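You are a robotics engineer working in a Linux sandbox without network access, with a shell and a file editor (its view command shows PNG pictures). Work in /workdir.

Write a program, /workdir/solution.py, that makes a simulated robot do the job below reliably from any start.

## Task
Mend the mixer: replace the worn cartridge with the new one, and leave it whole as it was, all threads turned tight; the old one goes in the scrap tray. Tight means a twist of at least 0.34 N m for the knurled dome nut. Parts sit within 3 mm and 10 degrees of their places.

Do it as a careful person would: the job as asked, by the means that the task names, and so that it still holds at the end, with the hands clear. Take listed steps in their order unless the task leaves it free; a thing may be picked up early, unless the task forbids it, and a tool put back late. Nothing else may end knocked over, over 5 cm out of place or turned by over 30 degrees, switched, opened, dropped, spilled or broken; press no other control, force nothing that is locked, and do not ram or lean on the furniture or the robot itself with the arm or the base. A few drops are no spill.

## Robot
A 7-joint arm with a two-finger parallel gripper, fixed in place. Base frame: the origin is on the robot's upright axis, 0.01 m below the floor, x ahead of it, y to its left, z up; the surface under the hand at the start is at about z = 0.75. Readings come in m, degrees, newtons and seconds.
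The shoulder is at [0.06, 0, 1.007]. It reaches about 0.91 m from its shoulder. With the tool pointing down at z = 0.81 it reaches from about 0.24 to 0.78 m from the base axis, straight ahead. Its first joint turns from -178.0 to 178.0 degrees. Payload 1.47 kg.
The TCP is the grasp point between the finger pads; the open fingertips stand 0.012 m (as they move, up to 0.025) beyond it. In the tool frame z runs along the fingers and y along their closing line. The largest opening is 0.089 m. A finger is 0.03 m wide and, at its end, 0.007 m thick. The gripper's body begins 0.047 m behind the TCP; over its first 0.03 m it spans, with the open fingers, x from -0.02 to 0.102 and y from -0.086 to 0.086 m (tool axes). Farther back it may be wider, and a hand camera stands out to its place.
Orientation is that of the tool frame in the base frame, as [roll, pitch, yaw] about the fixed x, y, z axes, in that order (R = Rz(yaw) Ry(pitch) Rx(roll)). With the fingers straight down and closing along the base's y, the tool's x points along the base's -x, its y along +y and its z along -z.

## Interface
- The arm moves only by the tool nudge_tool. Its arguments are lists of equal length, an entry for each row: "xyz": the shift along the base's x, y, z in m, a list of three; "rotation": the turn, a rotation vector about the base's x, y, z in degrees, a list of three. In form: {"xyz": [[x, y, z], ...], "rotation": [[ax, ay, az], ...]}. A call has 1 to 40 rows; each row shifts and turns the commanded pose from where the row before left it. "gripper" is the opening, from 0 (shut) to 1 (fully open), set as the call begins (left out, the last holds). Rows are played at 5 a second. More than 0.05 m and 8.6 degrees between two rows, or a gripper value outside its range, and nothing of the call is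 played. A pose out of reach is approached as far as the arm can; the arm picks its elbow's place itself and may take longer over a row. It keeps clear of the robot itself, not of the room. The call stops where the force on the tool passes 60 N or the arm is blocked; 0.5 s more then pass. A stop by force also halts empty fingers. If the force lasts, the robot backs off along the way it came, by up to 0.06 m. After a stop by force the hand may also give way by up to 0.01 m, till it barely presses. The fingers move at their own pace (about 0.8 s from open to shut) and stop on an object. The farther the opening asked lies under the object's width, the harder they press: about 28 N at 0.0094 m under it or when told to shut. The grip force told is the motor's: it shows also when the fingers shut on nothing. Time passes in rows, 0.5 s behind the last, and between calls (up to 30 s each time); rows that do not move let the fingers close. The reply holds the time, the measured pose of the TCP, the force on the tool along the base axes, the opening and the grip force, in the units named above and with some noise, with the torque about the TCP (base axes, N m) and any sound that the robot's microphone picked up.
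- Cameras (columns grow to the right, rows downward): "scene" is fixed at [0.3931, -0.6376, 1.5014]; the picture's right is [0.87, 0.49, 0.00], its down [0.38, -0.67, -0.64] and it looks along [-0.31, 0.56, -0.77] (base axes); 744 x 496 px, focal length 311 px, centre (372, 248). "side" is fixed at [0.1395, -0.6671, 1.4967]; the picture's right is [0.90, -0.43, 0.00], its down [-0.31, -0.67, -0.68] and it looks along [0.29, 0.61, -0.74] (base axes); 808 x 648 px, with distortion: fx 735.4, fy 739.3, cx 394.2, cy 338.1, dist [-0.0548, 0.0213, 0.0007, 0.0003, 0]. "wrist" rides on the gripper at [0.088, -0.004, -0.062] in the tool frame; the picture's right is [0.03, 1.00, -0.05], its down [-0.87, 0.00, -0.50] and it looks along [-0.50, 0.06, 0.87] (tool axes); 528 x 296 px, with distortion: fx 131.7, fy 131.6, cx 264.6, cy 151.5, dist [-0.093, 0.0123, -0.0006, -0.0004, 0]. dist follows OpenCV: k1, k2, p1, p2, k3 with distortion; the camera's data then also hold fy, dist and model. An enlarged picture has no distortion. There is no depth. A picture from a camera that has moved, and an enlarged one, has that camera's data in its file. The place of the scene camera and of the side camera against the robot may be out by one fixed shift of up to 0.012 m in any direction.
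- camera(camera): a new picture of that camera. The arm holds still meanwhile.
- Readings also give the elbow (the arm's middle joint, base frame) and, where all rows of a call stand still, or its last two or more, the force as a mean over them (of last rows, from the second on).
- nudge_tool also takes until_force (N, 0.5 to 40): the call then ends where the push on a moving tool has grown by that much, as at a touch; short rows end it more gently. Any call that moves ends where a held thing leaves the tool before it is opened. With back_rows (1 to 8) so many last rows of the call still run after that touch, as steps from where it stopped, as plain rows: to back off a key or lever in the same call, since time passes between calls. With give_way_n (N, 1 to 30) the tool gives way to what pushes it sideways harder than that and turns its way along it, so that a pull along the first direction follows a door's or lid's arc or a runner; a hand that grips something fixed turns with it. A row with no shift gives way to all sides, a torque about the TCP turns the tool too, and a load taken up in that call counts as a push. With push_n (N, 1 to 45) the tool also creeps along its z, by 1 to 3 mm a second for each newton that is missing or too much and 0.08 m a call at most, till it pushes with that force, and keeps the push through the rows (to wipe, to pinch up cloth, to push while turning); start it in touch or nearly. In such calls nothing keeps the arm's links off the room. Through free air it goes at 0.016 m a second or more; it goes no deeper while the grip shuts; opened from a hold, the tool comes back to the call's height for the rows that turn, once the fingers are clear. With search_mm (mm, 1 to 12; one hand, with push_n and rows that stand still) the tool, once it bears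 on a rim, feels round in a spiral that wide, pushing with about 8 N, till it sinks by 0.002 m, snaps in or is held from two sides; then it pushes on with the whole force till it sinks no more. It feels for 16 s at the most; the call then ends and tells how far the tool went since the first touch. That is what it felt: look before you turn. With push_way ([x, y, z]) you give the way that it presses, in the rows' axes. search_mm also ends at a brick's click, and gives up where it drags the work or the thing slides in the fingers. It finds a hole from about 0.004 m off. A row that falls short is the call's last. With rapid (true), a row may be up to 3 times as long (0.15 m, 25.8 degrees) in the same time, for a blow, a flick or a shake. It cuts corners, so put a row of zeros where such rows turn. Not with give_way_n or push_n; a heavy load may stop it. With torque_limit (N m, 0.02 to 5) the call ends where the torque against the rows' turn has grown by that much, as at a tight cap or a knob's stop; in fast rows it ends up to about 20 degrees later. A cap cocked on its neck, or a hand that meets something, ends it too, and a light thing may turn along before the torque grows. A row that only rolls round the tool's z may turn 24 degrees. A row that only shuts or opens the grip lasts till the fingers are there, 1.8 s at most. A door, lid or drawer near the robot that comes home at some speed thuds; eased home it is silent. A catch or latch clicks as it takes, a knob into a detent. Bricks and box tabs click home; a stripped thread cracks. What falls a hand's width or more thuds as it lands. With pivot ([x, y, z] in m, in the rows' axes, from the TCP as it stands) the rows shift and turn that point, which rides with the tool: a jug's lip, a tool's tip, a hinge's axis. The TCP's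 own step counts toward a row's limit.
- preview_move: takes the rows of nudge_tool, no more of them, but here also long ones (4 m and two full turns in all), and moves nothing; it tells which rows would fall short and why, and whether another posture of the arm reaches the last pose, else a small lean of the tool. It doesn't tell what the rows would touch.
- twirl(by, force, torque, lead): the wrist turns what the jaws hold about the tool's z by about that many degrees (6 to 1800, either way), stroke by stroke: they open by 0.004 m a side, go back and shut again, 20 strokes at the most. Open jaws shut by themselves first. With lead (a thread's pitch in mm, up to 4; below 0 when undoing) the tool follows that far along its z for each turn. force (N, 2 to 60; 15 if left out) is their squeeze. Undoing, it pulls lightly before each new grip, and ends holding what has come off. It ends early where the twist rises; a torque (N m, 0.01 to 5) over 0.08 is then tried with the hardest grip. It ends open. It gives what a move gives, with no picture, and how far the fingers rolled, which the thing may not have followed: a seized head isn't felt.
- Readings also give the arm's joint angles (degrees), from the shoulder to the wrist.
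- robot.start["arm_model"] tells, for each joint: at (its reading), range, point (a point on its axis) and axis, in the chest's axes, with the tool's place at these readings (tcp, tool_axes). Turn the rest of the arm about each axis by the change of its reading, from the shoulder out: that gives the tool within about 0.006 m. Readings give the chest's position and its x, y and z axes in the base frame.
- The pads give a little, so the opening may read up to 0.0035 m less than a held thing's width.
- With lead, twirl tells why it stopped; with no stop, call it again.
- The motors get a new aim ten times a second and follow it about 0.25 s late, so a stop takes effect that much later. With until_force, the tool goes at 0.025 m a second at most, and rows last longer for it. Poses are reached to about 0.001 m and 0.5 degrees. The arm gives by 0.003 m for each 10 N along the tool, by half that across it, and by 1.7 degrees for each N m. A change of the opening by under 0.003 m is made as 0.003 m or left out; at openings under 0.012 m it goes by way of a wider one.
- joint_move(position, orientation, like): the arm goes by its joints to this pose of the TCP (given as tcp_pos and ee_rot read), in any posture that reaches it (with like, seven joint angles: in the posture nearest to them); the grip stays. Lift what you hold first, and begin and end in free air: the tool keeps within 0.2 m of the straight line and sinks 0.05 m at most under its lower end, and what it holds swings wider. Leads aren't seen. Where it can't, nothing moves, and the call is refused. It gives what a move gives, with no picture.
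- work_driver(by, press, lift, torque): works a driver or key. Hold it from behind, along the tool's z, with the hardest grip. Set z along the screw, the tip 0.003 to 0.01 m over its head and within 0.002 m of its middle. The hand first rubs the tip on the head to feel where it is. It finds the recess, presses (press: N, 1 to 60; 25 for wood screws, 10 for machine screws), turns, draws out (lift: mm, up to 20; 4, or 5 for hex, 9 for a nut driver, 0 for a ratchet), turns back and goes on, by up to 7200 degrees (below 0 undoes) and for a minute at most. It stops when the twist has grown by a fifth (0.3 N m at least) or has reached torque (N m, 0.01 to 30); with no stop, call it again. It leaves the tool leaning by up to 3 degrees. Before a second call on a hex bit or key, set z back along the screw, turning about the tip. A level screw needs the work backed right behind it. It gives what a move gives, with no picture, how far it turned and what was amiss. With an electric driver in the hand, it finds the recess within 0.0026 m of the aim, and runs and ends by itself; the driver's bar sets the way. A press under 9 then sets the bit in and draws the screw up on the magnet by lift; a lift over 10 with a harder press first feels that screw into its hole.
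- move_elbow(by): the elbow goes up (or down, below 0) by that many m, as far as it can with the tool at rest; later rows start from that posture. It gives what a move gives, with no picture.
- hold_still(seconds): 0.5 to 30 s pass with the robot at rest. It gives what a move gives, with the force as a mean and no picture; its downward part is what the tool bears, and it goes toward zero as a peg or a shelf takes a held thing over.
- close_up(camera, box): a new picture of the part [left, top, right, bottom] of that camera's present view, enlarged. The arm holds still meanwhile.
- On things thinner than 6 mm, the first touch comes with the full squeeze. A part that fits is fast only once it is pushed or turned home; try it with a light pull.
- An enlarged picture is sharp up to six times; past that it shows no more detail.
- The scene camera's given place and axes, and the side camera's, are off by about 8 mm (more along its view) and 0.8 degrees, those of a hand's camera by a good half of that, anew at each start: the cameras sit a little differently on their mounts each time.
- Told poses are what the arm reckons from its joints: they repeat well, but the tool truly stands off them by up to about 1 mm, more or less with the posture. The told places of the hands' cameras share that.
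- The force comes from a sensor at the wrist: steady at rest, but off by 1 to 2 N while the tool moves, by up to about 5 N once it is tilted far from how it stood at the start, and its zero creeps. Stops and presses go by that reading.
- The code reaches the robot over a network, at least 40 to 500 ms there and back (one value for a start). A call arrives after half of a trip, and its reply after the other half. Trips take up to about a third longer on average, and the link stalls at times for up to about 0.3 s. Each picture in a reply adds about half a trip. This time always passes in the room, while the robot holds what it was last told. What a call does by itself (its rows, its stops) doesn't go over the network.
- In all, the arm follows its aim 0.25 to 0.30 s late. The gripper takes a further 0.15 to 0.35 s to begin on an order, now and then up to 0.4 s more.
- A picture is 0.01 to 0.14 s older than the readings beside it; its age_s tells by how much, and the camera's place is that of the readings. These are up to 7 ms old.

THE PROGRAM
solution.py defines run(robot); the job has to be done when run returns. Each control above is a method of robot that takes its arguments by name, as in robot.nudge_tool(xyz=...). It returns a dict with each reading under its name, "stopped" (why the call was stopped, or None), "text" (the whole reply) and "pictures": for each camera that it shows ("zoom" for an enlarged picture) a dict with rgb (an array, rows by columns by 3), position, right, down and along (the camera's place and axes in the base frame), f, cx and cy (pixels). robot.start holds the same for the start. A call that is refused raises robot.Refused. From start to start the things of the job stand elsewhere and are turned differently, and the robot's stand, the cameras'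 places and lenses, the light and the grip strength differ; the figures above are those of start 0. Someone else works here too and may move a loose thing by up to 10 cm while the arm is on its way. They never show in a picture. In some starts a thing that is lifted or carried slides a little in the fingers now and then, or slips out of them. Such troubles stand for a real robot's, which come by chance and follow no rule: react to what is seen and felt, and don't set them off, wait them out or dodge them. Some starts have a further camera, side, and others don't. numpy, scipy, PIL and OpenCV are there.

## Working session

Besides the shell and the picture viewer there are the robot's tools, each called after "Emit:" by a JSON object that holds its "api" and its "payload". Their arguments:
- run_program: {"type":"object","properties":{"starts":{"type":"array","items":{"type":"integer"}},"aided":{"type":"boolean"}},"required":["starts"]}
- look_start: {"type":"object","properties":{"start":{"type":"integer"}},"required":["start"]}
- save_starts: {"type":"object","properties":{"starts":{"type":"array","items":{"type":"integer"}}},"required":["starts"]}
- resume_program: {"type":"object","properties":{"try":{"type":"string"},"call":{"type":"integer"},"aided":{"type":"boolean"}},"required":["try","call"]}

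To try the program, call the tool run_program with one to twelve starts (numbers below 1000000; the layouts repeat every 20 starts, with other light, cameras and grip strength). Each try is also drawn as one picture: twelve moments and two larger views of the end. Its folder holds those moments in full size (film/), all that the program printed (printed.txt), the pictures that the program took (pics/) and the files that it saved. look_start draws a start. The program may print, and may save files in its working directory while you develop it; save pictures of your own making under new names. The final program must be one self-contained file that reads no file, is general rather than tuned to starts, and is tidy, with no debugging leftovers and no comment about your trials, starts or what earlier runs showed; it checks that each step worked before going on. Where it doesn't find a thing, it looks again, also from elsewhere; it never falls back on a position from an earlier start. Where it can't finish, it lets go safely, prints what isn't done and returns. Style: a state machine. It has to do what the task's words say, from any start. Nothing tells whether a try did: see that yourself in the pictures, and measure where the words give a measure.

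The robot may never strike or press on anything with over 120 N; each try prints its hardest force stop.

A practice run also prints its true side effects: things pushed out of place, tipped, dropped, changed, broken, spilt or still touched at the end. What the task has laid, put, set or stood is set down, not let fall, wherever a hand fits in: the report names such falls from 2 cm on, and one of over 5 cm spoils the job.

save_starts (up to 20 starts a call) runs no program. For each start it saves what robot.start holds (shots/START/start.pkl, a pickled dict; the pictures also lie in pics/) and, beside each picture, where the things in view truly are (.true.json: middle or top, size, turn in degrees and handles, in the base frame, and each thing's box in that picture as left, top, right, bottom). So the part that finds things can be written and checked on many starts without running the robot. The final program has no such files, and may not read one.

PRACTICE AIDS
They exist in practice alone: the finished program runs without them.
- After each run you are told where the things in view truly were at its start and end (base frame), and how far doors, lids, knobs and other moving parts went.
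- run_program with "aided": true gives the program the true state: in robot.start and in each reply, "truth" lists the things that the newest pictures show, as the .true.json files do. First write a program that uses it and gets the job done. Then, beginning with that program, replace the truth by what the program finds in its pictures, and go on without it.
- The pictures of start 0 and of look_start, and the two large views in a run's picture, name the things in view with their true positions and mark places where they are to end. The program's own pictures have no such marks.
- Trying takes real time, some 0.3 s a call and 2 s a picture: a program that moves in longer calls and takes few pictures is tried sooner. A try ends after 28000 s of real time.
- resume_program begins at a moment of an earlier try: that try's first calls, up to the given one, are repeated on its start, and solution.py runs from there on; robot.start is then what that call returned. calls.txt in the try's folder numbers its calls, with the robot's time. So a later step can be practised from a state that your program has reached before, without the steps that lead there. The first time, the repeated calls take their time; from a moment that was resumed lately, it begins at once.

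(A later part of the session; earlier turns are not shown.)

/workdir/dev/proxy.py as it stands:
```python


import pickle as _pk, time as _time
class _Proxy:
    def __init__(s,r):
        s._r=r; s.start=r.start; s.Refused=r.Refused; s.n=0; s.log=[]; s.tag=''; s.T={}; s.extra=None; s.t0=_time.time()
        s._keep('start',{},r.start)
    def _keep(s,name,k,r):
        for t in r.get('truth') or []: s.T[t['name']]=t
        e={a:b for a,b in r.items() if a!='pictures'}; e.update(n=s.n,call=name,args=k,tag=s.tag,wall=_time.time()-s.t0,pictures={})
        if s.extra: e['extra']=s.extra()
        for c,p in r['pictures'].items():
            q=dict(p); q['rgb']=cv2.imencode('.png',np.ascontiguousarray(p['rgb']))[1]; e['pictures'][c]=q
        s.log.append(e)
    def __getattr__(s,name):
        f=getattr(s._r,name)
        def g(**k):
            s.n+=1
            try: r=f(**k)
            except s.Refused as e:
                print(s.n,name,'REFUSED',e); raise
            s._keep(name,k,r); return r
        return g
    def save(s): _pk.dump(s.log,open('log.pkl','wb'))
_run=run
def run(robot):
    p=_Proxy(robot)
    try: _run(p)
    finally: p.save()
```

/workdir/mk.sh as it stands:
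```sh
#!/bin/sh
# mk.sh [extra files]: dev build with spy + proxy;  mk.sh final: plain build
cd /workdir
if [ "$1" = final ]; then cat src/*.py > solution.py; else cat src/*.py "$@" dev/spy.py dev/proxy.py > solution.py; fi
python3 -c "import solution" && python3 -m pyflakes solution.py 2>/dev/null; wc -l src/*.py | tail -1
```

```bash
cd /workdir && cat src/6_*.py
```

```text
@dataclass(eq=False)
class Thing:
    name: str
    shape: Shape
    pose: Pose = None

    @property
    def middle(self):
        return self.pose.place(self.shape.middle)


@dataclass(eq=False)
class Part(Thing):
    """A part of the mixer; heights are along its axis, from its foot."""
    seat: float = 0.0     # height of its foot over the table when it is home
    tips: float = 0.0     # how far down the fingertips come when it stands
    width: float = 0.0    # its width there
    waist: float = 0.0    # where it is gripped when it has fallen over
    girth: float = 0.0    # its width there
    turns: tuple = ()     # headings of the hand, from its own, in which it can be gripped
    rests: tuple = ()     # axes with which it can lie

    def grasp(self, angle):
        """The hand's pose, in the part's own axes, when it grips it from above."""
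        return Pose((self.tips + tip_length(self.width)) * UP, fingers_down(angle))


@dataclass
class Grasp:
    """A way to take hold of a part."""
    hand: Pose
    width: float
    merit: float
    righting: np.ndarray = None   # axes of a hand that faces out and lays the part down again


def spun(step, *tilts, span=360):
    return tuple(turn("z", heading) @ tilt for tilt in tilts for heading in range(0, span, step))


class Bench:
    """Knows where the things on the table are, looks for them and carries them about."""

    def __init__(self, arm, camera, mixer, scale, table):
        self.arm, self.camera, self.scale, self.table = arm, camera, scale, table
        upright = np.eye(3)
        self.lever = Part("lever", Shape(lever_solids(), scale), None,
                          *np.array([LEVER_SEAT, 2, 42, 0, 42]) * scale / 1000, (0, 20, -20, 180, 160, 200),
                          spun(8, upright, turn("xy", 90, -7), turn("xy", -90, -7), turn("xy", 180, 3)))
        self.nut = Part("nut", Shape(nut_solids(), scale), None,
                        *np.array([NUT_SEAT, 2.5, 52, 12, 52]) * scale / 1000, tuple(range(0, 360, 20)),
                        (upright, turn("x", 180)) + spun(12, turn("y", 90)))
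        self.worn, self.new = (Part(name, Shape(cartridge_solids(), scale), None,
                                    *np.array([CARTRIDGE_SEAT, 48, 9, 20, 35]) * scale / 1000, (0, 90, 180, 270),
                                    spun(15, upright, span=90) + spun(10, turn("y", 90)))
                               for name in ("worn cartridge", "new cartridge"))
        layers = [cartridge_solids(CARTRIDGE_SEAT), nut_solids(NUT_SEAT), lever_solids(LEVER_SEAT)]
        self.stages = [Shape(sum(layers[:count], body_solids()), scale) for count in range(4)]
        self.fitted = {self.worn, self.nut, self.lever}
        self.mixer = Thing("mixer", self.stages[3], mixer)
        self.carried = self.held = self.righting = None
        self.foiled = []
        self.blue_places = table.patches(blueness, 0.035, 0.035)
        self.tray, *self.red_places = table.patches(redness, 0.11, 0.005)
        self.spares, self.rims = None, {}

    def attach(self, part):
        self.fitted.add(part)
        self.mixer.shape, part.pose = self.stages[len(self.fitted)], None

    def detach(self, part, rise=0.0):
        self.fitted.remove(part)
        self.mixer.shape, part.pose = self.stages[len(self.fitted)], self.home(part).shifted(rise * UP)

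    def home(self, part):
        return self.mixer.pose.shifted(part.seat * UP)

    def others(self, but=None):
        return [part for part in (self.lever, self.nut, self.worn, self.new)
                if part.pose and part not in (but, self.carried)]

    def obstacles(self, but=None):
        spout = self.mixer.pose.place(along(np.array([-0.115, 0, 0.085]), 0.085 * UP, 0.01) * self.scale)
        things = [thing.pose.place(thing.shape.points[::7]) for thing in self.others(but) + [self.mixer]]
        return np.vstack([self.table.obstacles, spout, *self.rims.values(), *things])

    def rate(self, grasp, obstacles):
        """How good a grasp is: within reach, clear of other things and not foiled before."""
        hand = grasp.hand
        clear = clearance(hand, grasp.width + 0.015, obstacles) if feasible(hand) else -1.0
        foiled = sum(apart(hand.p, old.p) < 0.01 and np.trace(hand.R.T @ old.R) > 2.6 for old in self.foiled)
        return grasp.merit + min(clear, 0.025) + 3 * min(clear, 0.008) - 0.04 * foiled

    def choose(self, grasps, part):
        obstacles = self.obstacles(part)
        best = max(grasps, key=lambda grasp: self.rate(grasp, obstacles))
        require(feasible(best.hand), f"the {part.name} is out of reach")
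        return best

    def hover(self, place, R=None, lowest=0.055):
        """Rises, then goes over a place at a height above the mixer that clears everything on the way."""
        R = fingers_down(azimuth(place), self.camera.lean) if R is None else R
        here, obstacles = self.arm.spot, self.obstacles()
        for z in self.table.z + CAP_TOP * self.scale + np.arange(lowest, 0.17, 0.02):
            start, end = Pose(at_height(here.p, z), here.R), Pose(at_height(place, z), R)
            if min(clearance(hand, self.arm.gap, obstacles) for hand in way(start, end)) > 0.012:
                break
        if z > self.arm.hand.p[2] + 0.005:
            self.arm.move(start, 0.03)
        if self.arm.contorted:
            self.arm.unfold()
        self.arm.move(end)

    def look(self, thing, point, radius):
        """A close view for a thing, which knows what the mixer and the carried part hide."""
        if self.carried:
            self.carried.pose = self.arm.hand @ self.held
        return self.camera.close(point, radius, [(other.shape, other.pose) for other in (self.mixer, self.carried)
                                                 if other not in (thing, None)])

    def search(self, hints, span):
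        """Places to look at, and from how high: the hints, then the table round them, the nearest first."""
        for hint in hints:
            yield at_height(hint, self.table.z), 0.055
        places = at_height(hints[0], self.table.z) + square(span, 0.11).reshape(-1, 3)
        high = self.table.obstacles[self.table.obstacles[:, 2] > self.table.z + 0.12]
        for place in places[np.argsort(apart(places, hints[0]))]:
            if (0.27 < apart(place, SHOULDER) < 0.76 and abs(azimuth(place)) < 85
                    and not (apart(high, place) < 0.01).any()):
                yield place, 0.145

    def find_mixer(self, angle=0.0):
        """Finds where the mixer now stands, and ends over it with the hand turned by an angle from its heading."""
        def doubt(pose):
            return abs(wrap(pose.heading - mixer.pose.heading)) / 1500 - pose.match

        mixer, shape = self.mixer, self.mixer.shape
        for place, height in self.search([mixer.pose.p], 0.11):
            pose = Pose(place, mixer.pose.R)
            for lowest in (height, 0.055, 0.055):
                self.hover(pose.p, fingers_down(pose.heading + angle), lowest)
                view = self.look(mixer, pose.p + 0.07 * UP, 0.095)
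                found = shape.scan(view, [Pose(pose.p, R) for R in spun(5, pose.R)], square(0.06, 0.003), 0.003)
                found = [shape.refine([view], guess, LEVEL) for guess in [pose] + sorted(found, key=doubt)[:2]]
                last, pose = pose, min(found, key=doubt)
                if pose.match < GOOD_MATCH:
                    break
                if apart(pose.p, last.p) < 0.012 and lowest < 0.1:
                    mixer.pose = pose
                    return
        raise Setback("the mixer is nowhere to be seen")

    def find_tray(self):
        """Finds the middle and the rim of the red scrap tray."""
        for place, height in self.search([self.tray] + self.red_places, 0.11):
            for lowest in (height, 0.055, 0.055):
                self.hover(place, None, lowest)
                places = place + 0.015 * UP + square(0.18, 0.003)
                red = redness(self.camera.close(place, 0.13).colours(places, 0.003))
                red = np.nan_to_num(red - np.nanmedian(red))
                smooth = ndimage.gaussian_filter(red, 5)
                patches, _ = ndimage.label(ndimage.binary_opening(ndimage.median_filter(red, 7) > 0.6 * smooth.max(),
                                                                  iterations=3))
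                patch = places[patches == patches.flat[smooth.argmax()]]
                middle, sides, angle = cv2.minAreaRect(np.float32(1000 * patch[:, :2]))
                last, place = place, at_height(np.array(middle) / 1000, self.table.z)
                if smooth.max() < 0.25 or max(sides) > 180 or apart(place, self.mixer.middle) < 0.08:
                    break
                if apart(place, last) < 0.015 and min(sides) > 85:
                    self.tray = place
                    self.rims["scrap"] = Pose(place, turn("z", angle)).place(Shape(rim_solids(*sides, 23), 1).points)
                    return
        raise Setback("the scrap tray is nowhere to be seen")

    def find_spares(self):
        """Finds the new cartridge, and the rim of the tray if it stands in one."""
        self.find(self.new)
        self.spares = at_height(self.new.middle, self.table.z)
        self.hover(self.spares)
        view = self.camera.close(self.spares, 0.12)
        guesses = [Pose(self.spares, R) for R in spun(4, np.eye(3), span=90)]
        rims = [Shape(rim_solids(side, side, 12), 1) for side in range(102, 121, 4)]
        poses = [rim.refine([view], rim.scan(view, guesses, square(0.045, 0.003), 0.003)[0], LEVEL) for rim in rims]
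        rim, pose = max(zip(rims, poses), key=lambda found: found[1].match)
        if pose.match > 0.6 * GOOD_MATCH:
            self.rims["spares"] = pose.place(rim.points)

    def find(self, part):
        """Finds where and how a part lies, on the table or on top of the mixer."""
        if part in self.fitted:
            self.detach(part)
        if self.arm.gap < 0.06:
            self.hover(self.arm.spot.p, self.arm.spot.R)
            self.arm.grip(FULL_GAP)
        for place, height in self.search([part.middle] if part.pose else self.blue_places, 0.66):
            self.hover(place, None, height)
            first = self.look(part, place + 0.06 * UP, part.shape.radius + 0.065)
            for guess in self.sightings(part, first, place):
                views, middle = [first], guess.place(part.shape.middle)
                for heading in azimuth(middle) + np.array([-70, 70]):
                    self.hover(middle + 0.025 * towards(heading), fingers_down(heading))
                    views.append(self.look(part, middle, part.shape.radius + 0.02))
                if self.examine(part, views, guess):
                    return
        raise Lost(f"the {part.name} is nowhere to be seen")

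    def sightings(self, part, view, place):
        """The poses round a place in which one view seems to show a part; the likeliest first."""
        shape, found = part.shape, []
        for spot in place + 0.003 * UP + square(0.06, 0.06).reshape(-1, 3):
            found += shape.scan(view, [shape.resting(spot, R) for R in part.rests], square(0.03, 0.003), 0.003)[:4]
        found = [shape.refine([view], pose, TILTING) for pose in found
                 if pose.match > 0.4 * GOOD_MATCH and shape.in_sight(view, pose)]
        if apart(place, self.mixer.pose.p) < 0.08:
            shifts = square(0.004, 0.002)[:, :, None] + np.arange(0, 0.03, 0.002)[:, None] * UP
            found.append(shape.refine([view], shape.scan(view, [self.home(part)], shifts, 0.002)[0], LEVEL))
        while found and best_of(found).match > GOOD_MATCH:
            best = best_of(found)
            yield best
            found = [pose for pose in found if apart(pose.place(shape.middle), best.place(shape.middle)) > 0.02]

    def examine(self, part, views, guess):
        """Tells from several views whether what was sighted is the part, and if so notes its pose."""
        def belief(pose):
            return pose.match - 20 * max(self.table.z - 0.003 - pose.place(shape.points)[:, 2].min(), 0)

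        shape, middle = part.shape, guess.place(part.shape.middle)
        guesses = [guess] + [Pose(middle - R @ shape.middle, R) for R in part.rests]
        sight = np.arange(-0.009, 0.03, 0.003)[:, None] * unit(views[0].eye.p - middle)
        found = [shape.scan(view, guesses, square(0.006, 0.002)[:, :, None] + sight, 0.003) for view in views[1:]]
        pose = max((shape.reconcile(views, pose) for poses in found for pose in poses[:3]), key=belief)
        if pose.tilt < 4:
            R = turn("z", pose.heading)
            pose = Pose(pose.place(shape.middle) - R @ shape.middle, R, pose.match)
        patch = pose.place(shape.middle) + square(0.012, 0.003)
        blue = np.median(np.nan_to_num([blueness(view.colours(patch, 0.003)) for view in views])) > 0.2
        seen = sum(shape.in_sight(view, pose) for view in views)
        if belief(pose) < GOOD_MATCH or seen < 2 or blue != (part is self.new):
            return False
        if part is self.new:
            rib = np.array([list(itertools.product([-19], (-1.5, 0, 1.5), range(26, 37, 2)))]) * shape.mm
            trials = [Pose(pose.p, pose.R @ turn("z", angle), pose.match) for angle in part.turns]
            red = redness(np.array([[view.colours(trial.place(rib), 0.001) for view in views] for trial in trials]))
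            pose = trials[np.sort(np.nan_to_num(red).max((2, 3)))[:, -2:].sum(1).argmax()]
        part.pose = pose
        return True

    def approach(self, thing, hand, width, slack=0.0):
        """Comes down round a thing with open fingers, looking on the way that it is still there."""
        self.hover(hand.p - 0.05 * hand.R[:, 2], hand.R)
        self.arm.grip(width + 0.015)
        self.arm.move(hand.shifted(-0.05 * hand.R[:, 2]), 0.025)
        view = self.look(thing, thing.middle, min(thing.shape.radius + 0.015, 0.095))
        pose = thing.shape.refine([view], thing.pose, LEVEL)
        require(pose.match > 0.7 * GOOD_MATCH and apart(pose.p, thing.pose.p) < 0.004, f"the {thing.name} has moved")
        if self.arm.feel(hand, 4.0):
            require(self.arm.hand.p[2] < hand.p[2] + slack, "something is in the way of the fingers")
            self.arm.back_off(0.002)

    def pull(self, part, height):
        """Lifts the gripped part and rocks it where it sticks; pulls less hard where the mixer starts to follow."""
        arm = self.arm
        self.held = arm.hand.inverse() @ part.pose
        top, force = arm.hand.p[2] + height, 6.0
        stuck, patience = 0, 0 if part is self.nut else 90
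        while arm.hand.p[2] < top or arm.load[2] < -2.5:
            if stuck > patience or arm.hand.p[2] > top + 0.012:
                arm.press(0.0)
                return False
            arm.lean(-force)
            if arm.load[2] < -4.0:
                stuck += 1
                arm.rock()
                if stuck % 8 == 0:
                    lifted = arm.hand.p[2]
                    arm.press(0.0)
                    force = max(force - 1.2, 5.0) if arm.hand.p[2] < lifted - 0.0025 else force + 0.7
        self.carried, self.righting = part, fingers_down(0)
        return True

    def on_mixer(self, part):
        return apart(part.pose.p, self.mixer.pose.p) < 0.015 and part.pose.p[2] > self.table.z + 0.05

    def upright_grasps(self, part):
        for angle in part.turns:
            hand = part.pose @ part.grasp(angle)
            own = 0 if part is self.nut else angle
            awkward = abs(wrap(hand.heading - azimuth(hand.p))) / 3 + abs(wrap(own))
            yield Grasp(hand, part.width, -0.0001 * awkward, fingers_down(own))

    def righting_grasps(self, part, pose):
        """Ways to grip a fallen part so that it can be turned towards upright."""
        top, tilt = bearing(pose.R[:, 2]), min(pose.tilt, 90)
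        if part is self.lever and pose.tilt < 135:
            handle = pose.place(np.array([-50, 0, 26.3]) * part.shape.mm) + (tip_length(0) - 0.009) * UP
            for side in (-1, 1):
                yield Grasp(Pose(handle, fingers_down(top + 90 * side)), 0.006, 0.0, fingers_down(0, 0, -50 * side))
            return
        headings = [top] if pose.tilt < 150 else np.add(pose.heading, (-90, 90) if part is self.lever else part.turns)
        for heading, share in itertools.product(headings, (0.31, 0.15, 0.0)):
            R = fingers_down(heading, -share * tilt)
            hand = Pose(pose.place(part.waist * UP) + (0.01 - tip_length(part.girth)) * R[:, 2], R)
            merit = -0.03 * share if part is self.worn else 0.02 + 0.03 * share
            yield Grasp(hand, part.girth, merit - 0.00003 * abs(wrap(heading - azimuth(hand.p))),
                        fingers_down(0, 0.69 * tilt))

    def shifting_grasps(self, part):
        """Ways to grip a round part that lies on its side, across or end to end, to lay it elsewhere."""
        if part is self.lever or part.pose.tilt > 150:
            return
        top, length = bearing(part.pose.R[:, 2]), 2 * part.shape.middle[2]
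        holds = [(180, part.girth, part.pose.place(part.waist * UP))]
        holds += [(about, part.width, part.pose.place((part.tips + 0.014) * UP)) for about in (0, 180)]
        if abs(part.pose.tilt - 90) < 20:
            holds += [(about, length, part.middle + aside * towards(top + 90))
                      for about in (-90, 90) for aside in (0.0, -0.007, 0.007)]
        for about, width, point in holds:
            hand = Pose(point + (tip_length(width) + 0.008 - part.girth / 2) * UP, fingers_down(top + about))
            yield Grasp(hand, width, -0.01 * (width != part.girth), fingers_down(0))

    def rakes(self, part):
        """Where leaning fingers can be set down beyond a part, to draw it nearer over bare table."""
        points, hub = part.pose.place(part.shape.points), part.pose.place(0.015 * UP)
        if points[:, 2].min() > self.table.z + 0.008 or min(apart(hub, self.tray), apart(hub, self.spares)) < 0.07:
            return
        for heading, pitch in itertools.product(azimuth(hub) + np.array([0, -25, 25, -50, 50]), (20, 35, 50)):
            lane, R = Pose(at_height(hub, self.table.z), turn("z", heading)), fingers_down(heading, pitch)
            ahead, aside, _ = lane.own(points).T
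            tips = lane.place(np.array([ahead[np.abs(aside) < 0.025].max() + 0.02, 0.0, 0.005 + 0.015 * R[2, 0]]))
            if self.table.room.flat[apart(self.table.places, hub - 0.05 * towards(heading)).argmin()] > 0.025:
                yield Grasp(Pose(tips - tip_length(0) * R[:, 2], R), 0.0, -0.065)

    def rake(self, part, hand):
        self.hover(hand.p, hand.R)
        self.arm.grip(0.015)
        self.arm.move(hand.shifted(0.06 * UP), 0.025)
        require(not self.arm.feel(hand), "something is in the way of the fingers")
        self.arm.feel(hand.shifted(-0.065 * towards(hand.heading)), 6.0)
        part.pose = part.pose.shifted(0.8 * (self.arm.hand.p - hand.p))
        self.arm.move(self.arm.spot.shifted(0.01 * towards(hand.heading)))

    def pick_up(self, part):
        """Picks a part up as it lies, and notes how to lay it down so that it stands better."""
        self.find(part)
        standing = part.pose.tilt < STANDING
        if standing:
            grasps = list(self.upright_grasps(part))
        else:
            grasps = [*self.righting_grasps(part, part.pose), *self.shifting_grasps(part)]
        grasp = self.choose([*grasps, *self.rakes(part)], part)
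        self.foiled.append(grasp.hand)
        if grasp.righting is None:
            self.rake(part, grasp.hand)
            raise Setback(f"the {part.name} first had to be drawn to where it can be gripped")
        if standing and part is self.nut:
            part.pose = grasp.hand @ part.grasp(0).inverse()
        self.approach(part, grasp.hand, grasp.width, 0.011 if standing else 0.006)
        self.arm.clasp(grasp.width)
        self.foiled.pop()
        require(self.pull(part, 0.025 if self.on_mixer(part) else 0.002), f"the {part.name} does not come up")
        self.righting = grasp.righting

    def fetch(self, part):
        """Ends with a part upright in the hand, so turned that it can go onto the mixer."""
        for _ in range(6):
            self.pick_up(part)
            if self.held.R[2, 2] < -0.98 and feasible(self.home(part) @ self.held.inverse()):
                return
            self.park()
        raise Setback(f"the {part.name} cannot be stood up")

    def lay(self, places, merits, R):
        """Sets the carried part down at the best of some places, with axes near R as seen facing out."""
        part, options = self.carried, []
        gap, obstacles = self.arm.gap + 0.022, self.obstacles()
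        for (place, merit), off in itertools.product(zip(places, merits), range(-120, 121, 30)):
            pose = part.shape.resting(place, turn("z", azimuth(place) + off) @ R @ self.held.R)
            if pose.tilt > 60 and part is not self.worn:
                merit += max(-0.1, *(self.rate(grasp, obstacles) for grasp in self.righting_grasps(part, pose)))
            hand = pose @ self.held.inverse()
            outward = max(hand.R[:, 2] @ towards(azimuth(place)) - 0.45, 0)
            options.append(Grasp(hand, gap - 0.015, merit - 0.0001 * abs(off) - 0.25 * outward))
        hand = self.choose(options, part).hand
        self.hover(hand.p, hand.R)
        self.arm.move(hand.shifted(1.5 * part.shape.radius * UP), 0.025)
        if not self.arm.feel(hand.shifted(-0.01 * UP)):
            self.table.room[apart(self.table.places, hand.p) < 0.12] = 0.0
            raise Setback("there is no table under the hand")
        droop = self.arm.hand.p[2] - hand.p[2]
        if part is self.lever and droop > 0.012:
            hand = hand.shifted(droop * towards((hand @ self.held).heading))
            self.arm.feel(hand, 10.0)
        part.pose, self.carried = hand @ self.held, None
        self.arm.grip(gap)
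        self.arm.back_off(0.05)

    def park(self):
        """Sets the carried part down on bare table, behind the line from the spares to the scrap tray."""
        places, room = self.table.places[::5, ::5].reshape(-1, 3), self.table.room[::5, ::5].ravel()
        for middle, radius in [(part.middle, part.shape.radius) for part in self.others()] + [
                (self.mixer.middle, 0.11), (self.tray, 0.08)]:
            room = np.minimum(room, apart(places, middle) - radius)
        across, behind, _ = Pose(self.spares, turn("z", bearing(self.tray - self.spares))).own(places).T
        behind *= np.sign(azimuth(self.spares) - azimuth(self.tray))
        inside = np.min([behind, across + 0.05, apart(self.tray, self.spares) - across], 0) + 0.06
        stretch = np.interp(apart(places, SHOULDER), [0.0, 0.44, 0.6, 0.68, 0.7], [0.22, 0.0, 0.0, 0.04, 0.3])
        merits = np.minimum(np.minimum(room, inside), 0.1) - stretch - 0.04 * apart(places, self.mixer.pose.p)
        best = np.argsort(-merits)[:60]
        self.lay(places[best], merits[best], self.righting)

    def check_hold(self):
        """Sees how far the carried part has slid down in the fingers; False if it no longer sits straight."""
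        shape, pose = self.carried.shape, self.arm.hand @ self.held
        view = self.look(self.carried, pose.place(shape.middle) - 0.005 * UP, shape.radius + 0.01)
        pose = shape.scan(view, [pose], np.arange(-0.016, 0.002, 0.0005)[:, None] * UP, 0.001)[0]
        pose = shape.refine([view], pose, FREE[[2]])
        if pose.match < 0.6 * GOOD_MATCH:
            return False
        self.held = self.arm.hand.inverse() @ pose
        return True

    def fit(self, part, within):
        """Lowers the carried part onto the mixer and feels about until it sinks to within a height of its seat."""
        self.find_mixer(self.held.inverse().heading)
        self.arm.sounds = ""
        home = self.home(part)
        tries = [np.zeros(3)] + [radius * towards(home.heading + 180 * i + 360 * (i // 2) / count)
                                 for radius, count in ((0.0017, 6), (0.0034, 10)) for i in range(count)]
        for off in tries:
            hand = home.shifted(off) @ self.held.inverse()
            self.arm.move(Pose(at_height(hand.p, self.arm.hand.p[2]), hand.R))
            self.arm.feel(hand.shifted(-0.003 * UP), 4.0)
            straight = self.check_hold()
            part.pose = self.arm.hand @ self.held
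            if part.pose.p[2] < home.p[2] + within:
                self.carried = None
                return
            self.arm.back_off(0.004)
            require(straight, f"the {part.name} has turned in the fingers")
        raise Setback(f"the {part.name} does not go on")

    def push_home(self, top, forces):
        """Presses on the mixer's axis with shut fingers, harder each time, until its top snaps or is down."""
        arm = self.arm
        arm.back_off(0.03)
        self.hover(arm.spot.p, fingers_down(self.mixer.pose.heading))
        arm.grip(0.0)
        home = Pose(at_height(arm.spot.p, self.table.z + top * self.scale + tip_length(0)), arm.spot.R)
        require(arm.feel(home.shifted(-0.008 * UP)), "there is nothing to press on")
        require(-0.003 < arm.hand.p[2] - home.p[2] < 0.019, "it does not stand at the right height")
        for force in forces:
            arm.push(force)
            arm.back_off(0.005)
            if arm.snapped or arm.feel(home.shifted(-0.008 * UP)) and arm.hand.p[2] < home.p[2] + 0.0005:
                return
        require(arm.hand.p[2] < home.p[2] + 0.001, "it does not go home")

    def let_go(self):
        """Frees the hand after a setback: what it still carries is set down, and the open fingers back off."""
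        if self.arm.contorted and self.arm.hand.p[2] > self.table.z + 0.185:
            self.arm.unfold()
        if self.carried and self.arm.holding:
            self.park()
            return
        if self.carried:
            self.carried.pose = self.carried.shape.resting(at_height(self.arm.hand.p, self.table.z), np.eye(3))
            self.carried = None
        self.arm.grip(self.arm.gap + 0.015)
        self.arm.back_off(np.clip(self.table.z + 0.19 - self.arm.hand.p[2], 0.0, 0.05))
```

```bash
cd /workdir && cat src/7_*.py
```

```text
class Repair:
    """The state machine: each state is one step of the job, and checks that it worked."""

    def __init__(self, robot):
        self.robot = robot
        self.arm = Arm(robot)
        self.camera = Camera(robot, self.arm)
        self.dots = self.bench = self.heading = None
        # state: (its step, the state that follows it, the state that follows a setback)
        self.states = {
            "find the mixer": (self.find_mixer, "measure the mixer", "find the mixer"),
            "measure the mixer": (self.measure_mixer, "survey the table", "find the mixer"),
            "survey the table": (self.survey_table, "pull the lever off", "find the mixer"),
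            "pull the lever off": (self.pull_lever, "lay the lever aside", "check the lever is off"),
            "lay the lever aside": (self.lay_aside, "check the lever is off", "check the lever is off"),
            "check the lever is off": (self.check_lever, "unscrew the nut", "pull the lever off"),
            "unscrew the nut": (self.unscrew_nut, "lay the nut aside", "check the nut is off"),
            "lay the nut aside": (self.lay_aside, "check the nut is off", "check the nut is off"),
            "check the nut is off": (self.check_nut, "pull the worn cartridge", "unscrew the nut"),
            "pull the worn cartridge": (self.pull_worn, "scrap the worn cartridge", "pull the worn cartridge"),
            "scrap the worn cartridge": (self.scrap_worn, "put the new cartridge in", "pull the worn cartridge"),
            "put the new cartridge in": (self.insert_new, "start the nut", "put the new cartridge in"),
            "start the nut": (self.start_nut, "screw the nut down", "check the nut is down"),
            "screw the nut down": (self.screw_nut, "check the nut is down", "check the nut is down"),
            "check the nut is down": (self.check_down, "tighten the nut", "take the nut off again"),
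            "take the nut off again": (self.free_nut, "start the nut", "screw the nut down"),
            "tighten the nut": (self.tighten_nut, "straighten the mixer", "screw the nut down"),
            "straighten the mixer": (self.straighten, "put the lever on", "tighten the nut"),
            "put the lever on": (self.fit_lever, "inspect the mixer", "put the lever on"),
            "inspect the mixer": (self.inspect, "done", "inspect the mixer"),
        }

    def run(self, state="find the mixer"):
        setbacks = Counter()
        while state != "done" and setbacks[state] < 8:
            step, then, otherwise = self.states[state]
            try:
                step()
                state = then
            except (Setback, self.robot.Refused) as setback:
                print(f"Could not {state}: {setback}.")
                setbacks[state] += 3 if isinstance(setback, Lost) else 1
                self.recover()
                state = otherwise
        while state != "done":
            print(f"Not done: {state}.")
            state = self.states[state][1]

    def recover(self):
        for _ in range(3):
            try:
                if self.bench:
                    self.bench.let_go()
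                else:
                    self.arm.back_off(0.03)
                return
            except (Setback, self.robot.Refused) as setback:
                print(f"Could not free the hand: {setback}.")

    def find_mixer(self):
        """Looks over the table for the red and the blue dot on the lever's cap."""
        start = azimuth(self.arm.hand.p)
        self.arm.unfold()
        self.arm.grip(FULL_GAP)
        places = [polar(angle, radius, TABLE_HEIGHT + CAP_TOP)
                  for radius, count in ((0.39, 7), (0.56, 9), (0.64, 10)) for angle in np.linspace(-55, 75, count)]
        for place in sorted(places, key=lambda place: apart(place, polar(start / 2 + 10, 0.47, 0))):
            self.arm.move(Pose(at_height(place, 1.07), fingers_down(azimuth(place), self.camera.lean)))
            self.dots = find_dots(self.camera.close(place, 0.11), place, 0.14, 0.0008)
            if self.dots is not None:
                return
        raise Setback("the dots on its cap are nowhere to be seen")

    def measure_mixer(self):
        """Sights the dots from all round and touches the cap, which also tells how the camera truly sits."""
        views, pixels, missed = [], [], 0
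        for angle, *offset in LOOKOUTS:
            cap = self.dots.mean(0)
            heading = azimuth(cap) + angle
            self.arm.move(Pose(cap + turn("z", heading) @ offset, fingers_down(heading)))
            view = self.camera.close(cap, 0.03)
            seen = find_dots(view, cap, 0.03, 0.00025)
            if seen is None:
                missed += 1
                require(views and missed < 3, "the dots went out of sight")
                continue
            views.append(view)
            pixels.append(view.project(seen))
            self.dots, misfit = seen, 0.0
            if len(views) > 1:
                self.camera.fix, self.dots, misfit = triangulate(views, pixels, seen)
            require(misfit < 0.0008 and abs(self.dots[0, 2] - TABLE_HEIGHT - CAP_TOP) < 0.05, "the sightings disagree")
        self.arm.grip(0.0)
        cap = self.dots.mean(0) + tip_length(0) * UP
        require(self.arm.feel(Pose(cap - 0.022 * UP, self.arm.spot.R)), "its cap is not where it was seen")
        rise = (self.arm.hand.p[2] - cap[2]) * UP
        self.camera.fix[:3] += rise @ views[-1].eye.R
        self.dots += rise
        self.arm.back_off(0.04)
        self.arm.grip(FULL_GAP)
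        seen = find_dots(self.camera.close(self.dots.mean(0), 0.03), self.dots.mean(0), 0.03, 0.00025)
        require(seen is not None and apart(seen, self.dots).max() < 0.003, "it has moved")

    def survey_table(self):
        red, blue = self.dots
        scale = apart(red, blue) / DOT_SPACING
        R = turn("z", bearing(red - blue) - 90)
        mixer = Pose((red + blue) / 2 - R @ [0.002, 0.0, CAP_TOP] * scale, R)
        views = []
        self.arm.move(Pose(at_height(self.arm.spot.p, 1.05), self.arm.spot.R))
        for heading in azimuth(mixer.p) + np.array([-35, -8, 20, 48]):
            radius = np.clip(apart(mixer.p, SHOULDER) - 0.1, 0.39, 0.48) + 0.002 * self.camera.lean
            self.arm.move(Pose(polar(heading, radius, 1.07), fingers_down(heading, 28 + self.camera.lean)))
            views.append(self.camera.wide())
        self.bench = bench = Bench(self.arm, self.camera, mixer, scale, Table(views, mixer))
        self.heading = mixer.heading
        bench.find_spares()
        bench.find_tray()

    def reach_round(self, part):
        bench = self.bench
        bench.find_mixer()
        bench.approach(bench.mixer, bench.home(part) @ part.grasp(0), part.width)

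    def pull_off(self, part, height):
        bench = self.bench
        if part in bench.fitted:
            self.reach_round(part)
            self.arm.clasp(part.width)
            bench.detach(part)
            require(bench.pull(part, height), "it sits too tight")
        else:
            bench.pick_up(part)

    def pull_lever(self):
        self.pull_off(self.bench.lever, 0.02)

    def pull_worn(self):
        self.pull_off(self.bench.worn, 0.026)

    def lay_aside(self):
        self.bench.park()

    def locate(self, part):
        """Looks for a part, and gives its distance from its seat."""
        bench = self.bench
        bench.find(part)
        off = part.pose.p - bench.home(part).p
        if np.linalg.norm(off) > 0.0065:
            return math.inf
        bench.attach(part)
        return off[2]

    def check_off(self, part):
        require(self.locate(part) == math.inf and not self.bench.on_mixer(part), "it is still on the mixer")

    def check_lever(self):
        self.check_off(self.bench.lever)

    def check_nut(self):
        self.check_off(self.bench.nut)

    def check_down(self):
        require(self.locate(self.bench.nut) < 0.002, "it is not on its seat")

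    def grip_nut(self, wrist, tips=KNURL_GRIP):
        """Opens the fingers, turns the wrist to an angle and grips the nut with the fingertips at a height."""
        arm, bench, width = self.arm, self.bench, self.bench.nut.width
        arm.grip(width + 0.012)
        arm.roll(wrist - arm.wrist)
        place = bench.mixer.pose.p + (tips * bench.scale + tip_length(width)) * UP
        arm.move(Pose(place, fingers_down(arm.spot.heading)), 0.005)
        arm.tare()
        arm.clasp(width)

    def stroke(self, angle, push, rate, limit):
        """Turns the gripped nut while bearing down on it; False where the twist rose to the limit."""
        self.arm.press(push)
        pieces = math.ceil(abs(angle) / rate / 8)
        free = all(self.arm.roll(angle / pieces, rate, THREAD_PITCH * angle / pieces / 360, 0, torque_limit=limit)
                   and abs(self.arm.load[5]) < limit + 0.04 for _ in range(pieces))
        self.arm.press(0.0)
        return free

    def loosen(self, tips, push):
        """Turns the nut a little while holding the mixer down by it, and tries whether it then runs freely."""
        self.grip_nut(-WRIST_RANGE, tips)
        self.stroke(16, push, 2.0, 1.0)
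        self.grip_nut(-WRIST_RANGE)
        return self.stroke(24, 8.0, 3.0, 0.12)

    def lift_nut(self):
        """Tries with a light pull whether the gripped nut is off its thread, and if so carries it."""
        bench = self.bench
        bench.detach(bench.nut, THREAD_LENGTH)
        if not bench.pull(bench.nut, 0.008):
            bench.attach(bench.nut)
        return bench.carried is bench.nut

    def unscrew_nut(self):
        bench = self.bench
        if bench.nut not in bench.fitted:
            bench.pick_up(bench.nut)
            return
        self.reach_round(bench.nut)
        self.grip_nut(-WRIST_RANGE)
        if self.lift_nut():
            return
        require(any(self.loosen(*hold) for hold in [(KNURL_GRIP, 12.0)] + HOLDS[:2]), "it sits too tight")
        for _ in range(9):
            self.grip_nut(-WRIST_RANGE)
            free = self.stroke(2 * WRIST_RANGE, 1.0, 15.0, 0.2)
            if self.lift_nut():
                return
            require(free, "it is still tight")
        raise Setback("it does not come off")

    def free_nut(self):
        bench = self.bench
        if bench.nut in bench.fitted:
            self.unscrew_nut()
            bench.park()

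    def scrap_worn(self):
        bench = self.bench
        R = turn("z", -self.arm.spot.heading) @ self.arm.spot.R
        bench.find_tray()
        bench.lay([bench.tray + 0.004 * UP], [0.0], R)
        bench.find(bench.worn)
        bench.find_tray()
        require(apart(bench.worn.middle, bench.tray) < 0.035, "it is not in the tray")

    def insert_new(self):
        bench = self.bench
        bench.fetch(bench.new)
        bench.fit(bench.new, 0.017)
        self.arm.grip(0.035)
        bench.push_home(STEM_TOP, [25.0, 44.0, HARDEST_PUSH])
        bench.attach(bench.new)

    def start_nut(self):
        bench = self.bench
        bench.fetch(bench.nut)
        bench.fit(bench.nut, THREAD_LENGTH + 0.002)
        bench.attach(bench.nut)
        self.stroke(min(-WRIST_RANGE - self.arm.wrist, -5), 6.0, 7.0, 0.12)

    def screw_nut(self):
        if not self.arm.holding:
            self.reach_round(self.bench.nut)
        for _ in range(7):
            self.grip_nut(WRIST_RANGE)
            if not self.stroke(-2 * WRIST_RANGE, 8.0, 7.3, 0.12):
                self.arm.grip(self.bench.nut.width + 0.02)
                return
        raise Setback("it does not run down its thread")

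    def wrench(self, tips, push):
        """Turns the nut on in small steps while holding the mixer down by it; gives the twists that were felt."""
        arm, twists = self.arm, [0.0] * 3
        self.reach_round(self.bench.nut)
        lowest = arm.spot.p[2] + 0.002
        self.grip_nut(12, tips)
        arm.press(push)
        for _ in range(12):
            arm.roll(-2.0, settle=0)
            if arm.hand.p[2] < lowest:
                break
            twists = sorted(twists + [arm.load[5]])
            if twists[-2] > 1.5 * TIGHT or twists[-3] > 1.27 * TIGHT:
                break
            if arm.load[2] < push - 2:
                arm.lean(push)
        arm.press(0.0)
        arm.grip(self.bench.nut.width + 0.02)
        return twists

    def tighten_nut(self):
        twists = []
        for tips, push in 3 * HOLDS:
            twists = sorted(twists + self.wrench(tips, push))
            require(twists[-2] > 0.12, "it has not reached its seat")
            if twists[-2] > 1.2 * TIGHT:
                break
        require(twists[-2] > 1.05 * TIGHT, "the twist stays too low")
        print(f"The nut is tightened to {twists[-2]:.2f} N m.")

    def straighten(self):
        """Turns the mixer back by its tight nut, if it has turned along."""
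        for beyond in (0, 10):
            self.bench.find_mixer()
            off = wrap(self.heading - self.bench.mixer.pose.heading)
            if abs(off) < 15:
                return
            self.reach_round(self.bench.nut)
            self.grip_nut(-off / 2)
            self.stroke(off + beyond, -4.0, 2.0, TIGHT)
            self.arm.grip(self.bench.nut.width + 0.02)
            self.tighten_nut()

    def fit_lever(self):
        arm, bench = self.arm, self.bench
        bench.fetch(bench.lever)
        bench.fit(bench.lever, 0.007)
        arm.press(12.0)
        arm.press(0.0)
        arm.grip(bench.lever.width + 0.022)
        if not arm.snapped:
            bench.push_home(CAP_TOP, [HARDEST_PUSH])
        arm.back_off(0.03)
        require(arm.snapped, "it is not fast on the stem")
        bench.attach(bench.lever)

    def inspect(self):
        self.arm.grip(FULL_GAP)
        self.bench.find_mixer()
        self.arm.move(self.arm.spot.shifted(0.1 * UP))
        print("The mixer is mended, and the worn cartridge lies in the scrap tray.")


def run(robot):
    Repair(robot).run()
```

```bash
cd /workdir && ./mk.sh final && grep -n "truth\|open(\|pickle\|spy\|import " solution.py; md5sum solution.py
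```

```text
 1470 total
3:import copy
4:import itertools
5:import math
6:from collections import Counter
7:from dataclasses import dataclass
9:import cv2
10:import numpy as np
11:from scipy import ndimage, optimize
12:from scipy.spatial import ConvexHull
13:from scipy.spatial.transform import Rotation
3382d144a165c2efc6c7522158659592  solution.py
```

Emit:
{"api": "run_program", "payload": {"starts": [100,101,102,103,104,105,106,107,108,109]}}

```text
start 100: the program ran to its end; ended at 1010 s after 449 calls; force stops 0; side effects: none; picture: runs/034_start100/film.png
truly, at the start (base frame, m): mixer body middle [0.395, -0.061, 0.795], turned -86.0 degrees; new cartridge middle [0.449, 0.137, 0.787], turned 7.0 degrees; knurled dome nut middle [0.427, -0.059, 0.849], turned -109.0 degrees; mixer lever middle [0.395, -0.061, 0.884], turned -86.0 degrees; fct scrap top [0.37, -0.351, 0.754], turned -113.0 degrees; scrap tray middle [0.37, -0.351, 0.761], turned -113.0 degrees
truly, at the end (base frame, m): mixer body middle [0.396, -0.061, 0.795], turned -85.0 degrees; new cartridge middle [0.426, -0.058, 0.85], turned -86.0 degrees; knurled dome nut middle [0.427, -0.058, 0.848], turned -117.0 degrees; mixer lever middle [0.396, -0.061, 0.884], turned -86.0 degrees; worn cartridge middle [0.367, -0.349, 0.787], turned -138.0 degrees; fct scrap top [0.37, -0.351, 0.754], turned -113.0 degrees; white spares tray middle [0.46, 0.155, 0.756], turned -126.0 degrees; mixer leaflet middle [0.711, -0.19, 0.878], turned -97.0 degrees; scrap tray middle [0.37, -0.351, 0.762], turned -113.0 degrees
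The nut is tightened to 0.56 N m.
Could not put the lever on: the lever has moved.
The mixer is mended, and the worn cartridge lies in the scrap tray.

start 101: the program ran to its end; ended at 971 s after 509 calls; force stops 0; side effects: none; picture: runs/034_start101/film.png
truly, at the start (base frame, m): mixer body middle [0.447, -0.091, 0.789], turned -68.0 degrees; new cartridge middle [0.408, 0.158, 0.78], turned -97.0 degrees; knurled dome nut middle [0.479, -0.078, 0.847], turned -121.0 degrees; mixer lever middle [0.447, -0.09, 0.884], turned -68.0 degrees; fct scrap top [0.424, -0.403, 0.744], turned -70.0 degrees; white spares tray middle [0.435, 0.166, 0.746], turned -76.0 degrees; mixer leaflet middle [0.753, -0.044, 0.866], turned -81.0 degrees
truly, at the end (base frame, m): mixer body middle [0.448, -0.091, 0.789], turned -68.0 degrees; new cartridge middle [0.478, -0.078, 0.847], turned -68.0 degrees; knurled dome nut middle [0.479, -0.078, 0.846], turned 45.0 degrees; mixer lever middle [0.448, -0.09, 0.884], turned -69.0 degrees; worn cartridge middle [0.423, -0.402, 0.78], turned -137.0 degrees; fct scrap top [0.424, -0.403, 0.744], turned -70.0 degrees; mixer leaflet middle [0.753, -0.044, 0.866], turned -81.0 degrees; white spares tray middle [0.435, 0.166, 0.746], turned -76.0 degrees; scrap tray middle [0.424, -0.403, 0.751], turned -70.0 degrees
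The nut is tightened to 0.56 N m.
The mixer is mended, and the worn cartridge lies in the scrap tray.

start 102: the program ran to its end; ended at 1310 s after 685 calls; force stops 0; side effects: none; picture: runs/034_start102/film.png
truly, at the start (base frame, m): mixer body middle [0.441, 0.184, 0.783], turned -44.0 degrees; new cartridge middle [0.357, 0.388, 0.775], turned 101.0 degrees; knurled dome nut middle [0.464, 0.208, 0.839], turned -44.0 degrees; mixer lever middle [0.441, 0.184, 0.876], turned -44.0 degrees; fct scrap top [0.636, -0.151, 0.74], turned -62.0 degrees; scrap tray middle [0.636, -0.151, 0.746], turned -62.0 degrees
truly, at the end (base frame, m): mixer body middle [0.446, 0.187, 0.783], turned -47.0 degrees; new cartridge middle [0.47, 0.209, 0.841], turned -46.0 degrees; knurled dome nut middle [0.471, 0.21, 0.839], turned -36.0 degrees; mixer lever middle [0.447, 0.187, 0.876], turned -46.0 degrees; worn cartridge middle [0.634, -0.15, 0.774], turned -105.0 degrees; fct scrap top [0.637, -0.151, 0.74], turned -62.0 degrees; mixer leaflet middle [0.739, 0.295, 0.868], turned -54.0 degrees; white spares tray middle [0.353, 0.38, 0.742], turned -34.0 degrees
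The nut is tightened to 0.67 N m.
The mixer is mended, and the worn cartridge lies in the scrap tray.

start 103: the program ran to its end; ended at 921 s after 445 calls; force stops 0; side effects: none; picture: runs/034_start103/film.png
truly, at the start (base frame, m): mixer body middle [0.375, 0.074, 0.781], turned -81.0 degrees; new cartridge middle [0.354, 0.287, 0.773], turned 167.0 degrees; knurled dome nut middle [0.406, 0.079, 0.836], turned -63.0 degrees; mixer lever middle [0.375, 0.074, 0.87], turned -81.0 degrees; fct scrap top [0.502, -0.224, 0.74], turned -94.0 degrees; white spares tray middle [0.379, 0.273, 0.742], turned -79.0 degrees; green t-shirt middle [0.547, 0.506, 0.771], its own corners (two of the hem, then the upper outer ends) [[0.469, 0.491, 0.739], [0.538, 0.527, 0.738], [0.589, 0.415, 0.737], [0.472, 0.562, 0.739]], the middle of its top edge [0.651, 0.478, 0.738], 17% lying open
truly, at the end (base frame, m): mixer body middle [0.372, 0.073, 0.781], turned -77.0 degrees; new cartridge middle [0.401, 0.08, 0.836], turned -76.0 degrees; knurled dome nut middle [0.403, 0.08, 0.834], turned -12.0 degrees; mixer lever middle [0.372, 0.073, 0.87], turned -77.0 degrees; worn cartridge middle [0.502, -0.222, 0.773], turned -116.0 degrees; fct scrap top [0.502, -0.224, 0.74], turned -94.0 degrees; white spares tray middle [0.379, 0.273, 0.742], turned -79.0 degrees; mixer leaflet middle [0.76, 0.084, 0.865], turned -76.0 degrees; scrap tray middle [0.502, -0.224, 0.747], turned -94.0 degrees
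The nut is tightened to 0.60 N m.
The mixer is mended, and the worn cartridge lies in the scrap tray.

start 104: the program ran to its end; ended at 1017 s after 487 calls; force stops 0; side effects: none; picture: runs/034_start104/film.png
truly, at the start (base frame, m): mixer body middle [0.488, -0.191, 0.783], turned -67.0 degrees; new cartridge middle [0.393, 0.121, 0.775], turned 98.0 degrees; knurled dome nut middle [0.518, -0.179, 0.837], turned -67.0 degrees; mixer lever middle [0.488, -0.191, 0.873], turned -67.0 degrees; fct scrap top [0.452, -0.456, 0.741], turned -67.0 degrees; scrap tray middle [0.452, -0.456, 0.747], turned -67.0 degrees
truly, at the end (base frame, m): mixer body middle [0.488, -0.191, 0.783], turned -67.0 degrees; new cartridge middle [0.517, -0.179, 0.839], turned -68.0 degrees; knurled dome nut middle [0.518, -0.178, 0.837], turned 48.0 degrees; mixer lever middle [0.488, -0.19, 0.873], turned -69.0 degrees; worn cartridge middle [0.451, -0.456, 0.774], turned -140.0 degrees; fct scrap top [0.452, -0.456, 0.741], turned -67.0 degrees; mixer leaflet middle [0.763, -0.198, 0.861], turned -90.0 degrees; scrap tray middle [0.452, -0.456, 0.747], turned -67.0 degrees; white spares tray middle [0.399, 0.111, 0.743], turned -68.0 degrees
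The nut is tightened to 0.61 N m.
Could not put the lever on: it slipped out of the fingers.
The mixer is mended, and the worn cartridge lies in the scrap tray.

start 105: the program ran to its end; ended at 929 s after 426 calls; force stops 0; side effects: none; picture: runs/034_start105/film.png
truly, at the start (base frame, m): mixer body middle [0.427, 0.122, 0.79], turned -61.0 degrees; new cartridge middle [0.366, 0.319, 0.782], turned -49.0 degrees; knurled dome nut middle [0.455, 0.137, 0.846], turned -109.0 degrees; mixer lever middle [0.427, 0.122, 0.88], turned -61.0 degrees; fct scrap top [0.668, -0.223, 0.749], turned -90.0 degrees
truly, at the end (base frame, m): mixer body middle [0.427, 0.12, 0.79], turned -58.0 degrees; new cartridge middle [0.453, 0.136, 0.846], turned -59.0 degrees; knurled dome nut middle [0.454, 0.137, 0.844], turned -106.0 degrees; mixer lever middle [0.427, 0.12, 0.88], turned -59.0 degrees; worn cartridge middle [0.666, -0.222, 0.782], turned -111.0 degrees; fct scrap top [0.668, -0.223, 0.749], turned -90.0 degrees; white spares tray middle [0.394, 0.326, 0.75], turned -31.0 degrees; mixer leaflet middle [0.763, 0.2, 0.87], turned -59.0 degrees
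The nut is tightened to 0.55 N m.
The mixer is mended, and the worn cartridge lies in the scrap tray.

start 106: the program ran to its end; ended at 1032 s after 512 calls; force stops 0; side effects: none; picture: runs/034_start106/film.png
truly, at the start (base frame, m): mixer body middle [0.498, 0.127, 0.798], turned -50.0 degrees; new cartridge middle [0.309, 0.296, 0.789], turned 168.0 degrees; knurled dome nut middle [0.523, 0.149, 0.855], turned -50.0 degrees; mixer lever middle [0.498, 0.128, 0.893], turned -50.0 degrees; fct scrap top [0.608, -0.076, 0.754], turned -22.0 degrees; white spares tray middle [0.295, 0.317, 0.756], turned -101.0 degrees; green t-shirt middle [0.34, 0.655, 0.785], its own corners (two of the hem, then the upper outer ends) [[0.274, 0.61, 0.753], [0.323, 0.67, 0.751], [0.414, 0.587, 0.751], [0.249, 0.676, 0.753]], the middle of its top edge [0.446, 0.67, 0.751], 17% lying open; mixer leaflet middle [0.702, 0.351, 0.876], turned -53.0 degrees
truly, at the end (base frame, m): mixer body middle [0.501, 0.129, 0.798], turned -51.0 degrees; new cartridge middle [0.526, 0.15, 0.856], turned -51.0 degrees; knurled dome nut middle [0.528, 0.15, 0.855], turned -128.0 degrees; mixer lever middle [0.502, 0.129, 0.893], turned -51.0 degrees; worn cartridge middle [0.607, -0.077, 0.789], turned -98.0 degrees; fct scrap top [0.608, -0.076, 0.754], turned -22.0 degrees; mixer leaflet middle [0.702, 0.351, 0.876], turned -53.0 degrees; scrap tray middle [0.608, -0.076, 0.761], turned -22.0 degrees; white spares tray middle [0.295, 0.317, 0.756], turned -101.0 degrees
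Could not start the nut: the nut has moved.
Could not check the nut is down: it is not on its seat.
The nut is tightened to 0.46 N m.
The mixer is mended, and the worn cartridge lies in the scrap tray.

start 107: the program ran to its end; ended at 876 s after 419 calls; force stops 0; side effects: none; picture: runs/034_start107/film.png
truly, at the start (base frame, m): mixer body middle [0.38, 0.341, 0.784], turned -7.0 degrees; new cartridge middle [0.136, 0.438, 0.775], turned -80.0 degrees; knurled dome nut middle [0.384, 0.376, 0.843], turned -7.0 degrees; mixer lever middle [0.38, 0.342, 0.882], turned -7.0 degrees; fct scrap top [0.507, 0.185, 0.739], turned -26.0 degrees; white spares tray middle [0.151, 0.451, 0.741], turned -21.0 degrees; green t-shirt middle [0.038, 0.776, 0.77], its own corners (two of the hem, then the upper outer ends) [[-0.007, 0.71, 0.738], [0.017, 0.784, 0.737], [0.132, 0.741, 0.736], [-0.054, 0.762, 0.738]], the middle of its top edge [0.131, 0.829, 0.737], 17% lying open
truly, at the end (base frame, m): mixer body middle [0.378, 0.34, 0.784], turned -8.0 degrees; new cartridge middle [0.383, 0.373, 0.845], turned -9.0 degrees; knurled dome nut middle [0.383, 0.374, 0.843], turned 71.0 degrees; mixer lever middle [0.378, 0.34, 0.882], turned -8.0 degrees; worn cartridge middle [0.507, 0.184, 0.775], turned -68.0 degrees; fct scrap top [0.507, 0.185, 0.739], turned -26.0 degrees; mixer leaflet middle [0.487, 0.629, 0.867], turned -31.0 degrees; scrap tray middle [0.507, 0.185, 0.745], turned -26.0 degrees; white spares tray middle [0.151, 0.451, 0.741], turned -21.0 degrees
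The nut is tightened to 0.58 N m.
The mixer is mended, and the worn cartridge lies in the scrap tray.

start 108: the program ran to its end; ended at 951 s after 452 calls; force stops 0; side effects: none; picture: runs/034_start108/film.png
truly, at the start (base frame, m): mixer body middle [0.518, 0.089, 0.787], turned -41.0 degrees; new cartridge middle [0.38, 0.305, 0.779], turned 66.0 degrees; knurled dome nut middle [0.538, 0.112, 0.839], turned 121.0 degrees; mixer lever middle [0.518, 0.089, 0.873], turned -41.0 degrees; fct scrap top [0.677, -0.094, 0.747], turned -71.0 degrees; white spares tray middle [0.379, 0.333, 0.749], turned -2.0 degrees
truly, at the end (base frame, m): mixer body middle [0.516, 0.091, 0.787], turned -41.0 degrees; new cartridge middle [0.536, 0.113, 0.84], turned -41.0 degrees; knurled dome nut middle [0.537, 0.114, 0.839], turned -69.0 degrees; mixer lever middle [0.517, 0.091, 0.873], turned -41.0 degrees; worn cartridge middle [0.676, -0.094, 0.779], turned -99.0 degrees; fct scrap top [0.677, -0.094, 0.747], turned -71.0 degrees; scrap tray middle [0.677, -0.094, 0.754], turned -71.0 degrees; mixer leaflet middle [0.739, 0.371, 0.867], turned -48.0 degrees; white spares tray middle [0.379, 0.333, 0.749], turned -2.0 degrees
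Could not start the nut: the nut has moved.
Could not check the nut is down: it is not on its seat.
The nut is tightened to 0.53 N m.
The mixer is mended, and the worn cartridge lies in the scrap tray.

start 109: the program ran to its end; ended at 1000 s after 419 calls; force stops 0; side effects: none; picture: runs/034_start109/film.png
truly, at the start (base frame, m): mixer body middle [0.446, 0.291, 0.778], turned -73.0 degrees; new cartridge middle [0.271, 0.421, 0.769], turned -130.0 degrees; knurled dome nut middle [0.478, 0.301, 0.834], turned -73.0 degrees; mixer lever middle [0.446, 0.291, 0.871], turned -73.0 degrees; fct scrap top [0.628, 0.125, 0.735], turned -46.0 degrees; scrap tray middle [0.628, 0.125, 0.742], turned -46.0 degrees
truly, at the end (base frame, m): mixer body middle [0.446, 0.29, 0.778], turned -68.0 degrees; new cartridge middle [0.475, 0.302, 0.835], turned -68.0 degrees; knurled dome nut middle [0.476, 0.302, 0.834], turned 148.0 degrees; mixer lever middle [0.446, 0.29, 0.871], turned -67.0 degrees; worn cartridge middle [0.626, 0.125, 0.769], turned -77.0 degrees; fct scrap top [0.628, 0.125, 0.735], turned -46.0 degrees; mixer leaflet middle [0.586, 0.562, 0.861], turned -38.0 degrees; scrap tray middle [0.628, 0.125, 0.742], turned -46.0 degrees; white spares tray middle [0.245, 0.425, 0.737], turned -34.0 degrees
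The nut is tightened to 0.47 N m.
The mixer is mended, and the worn cartridge lies in the scrap tray.
```

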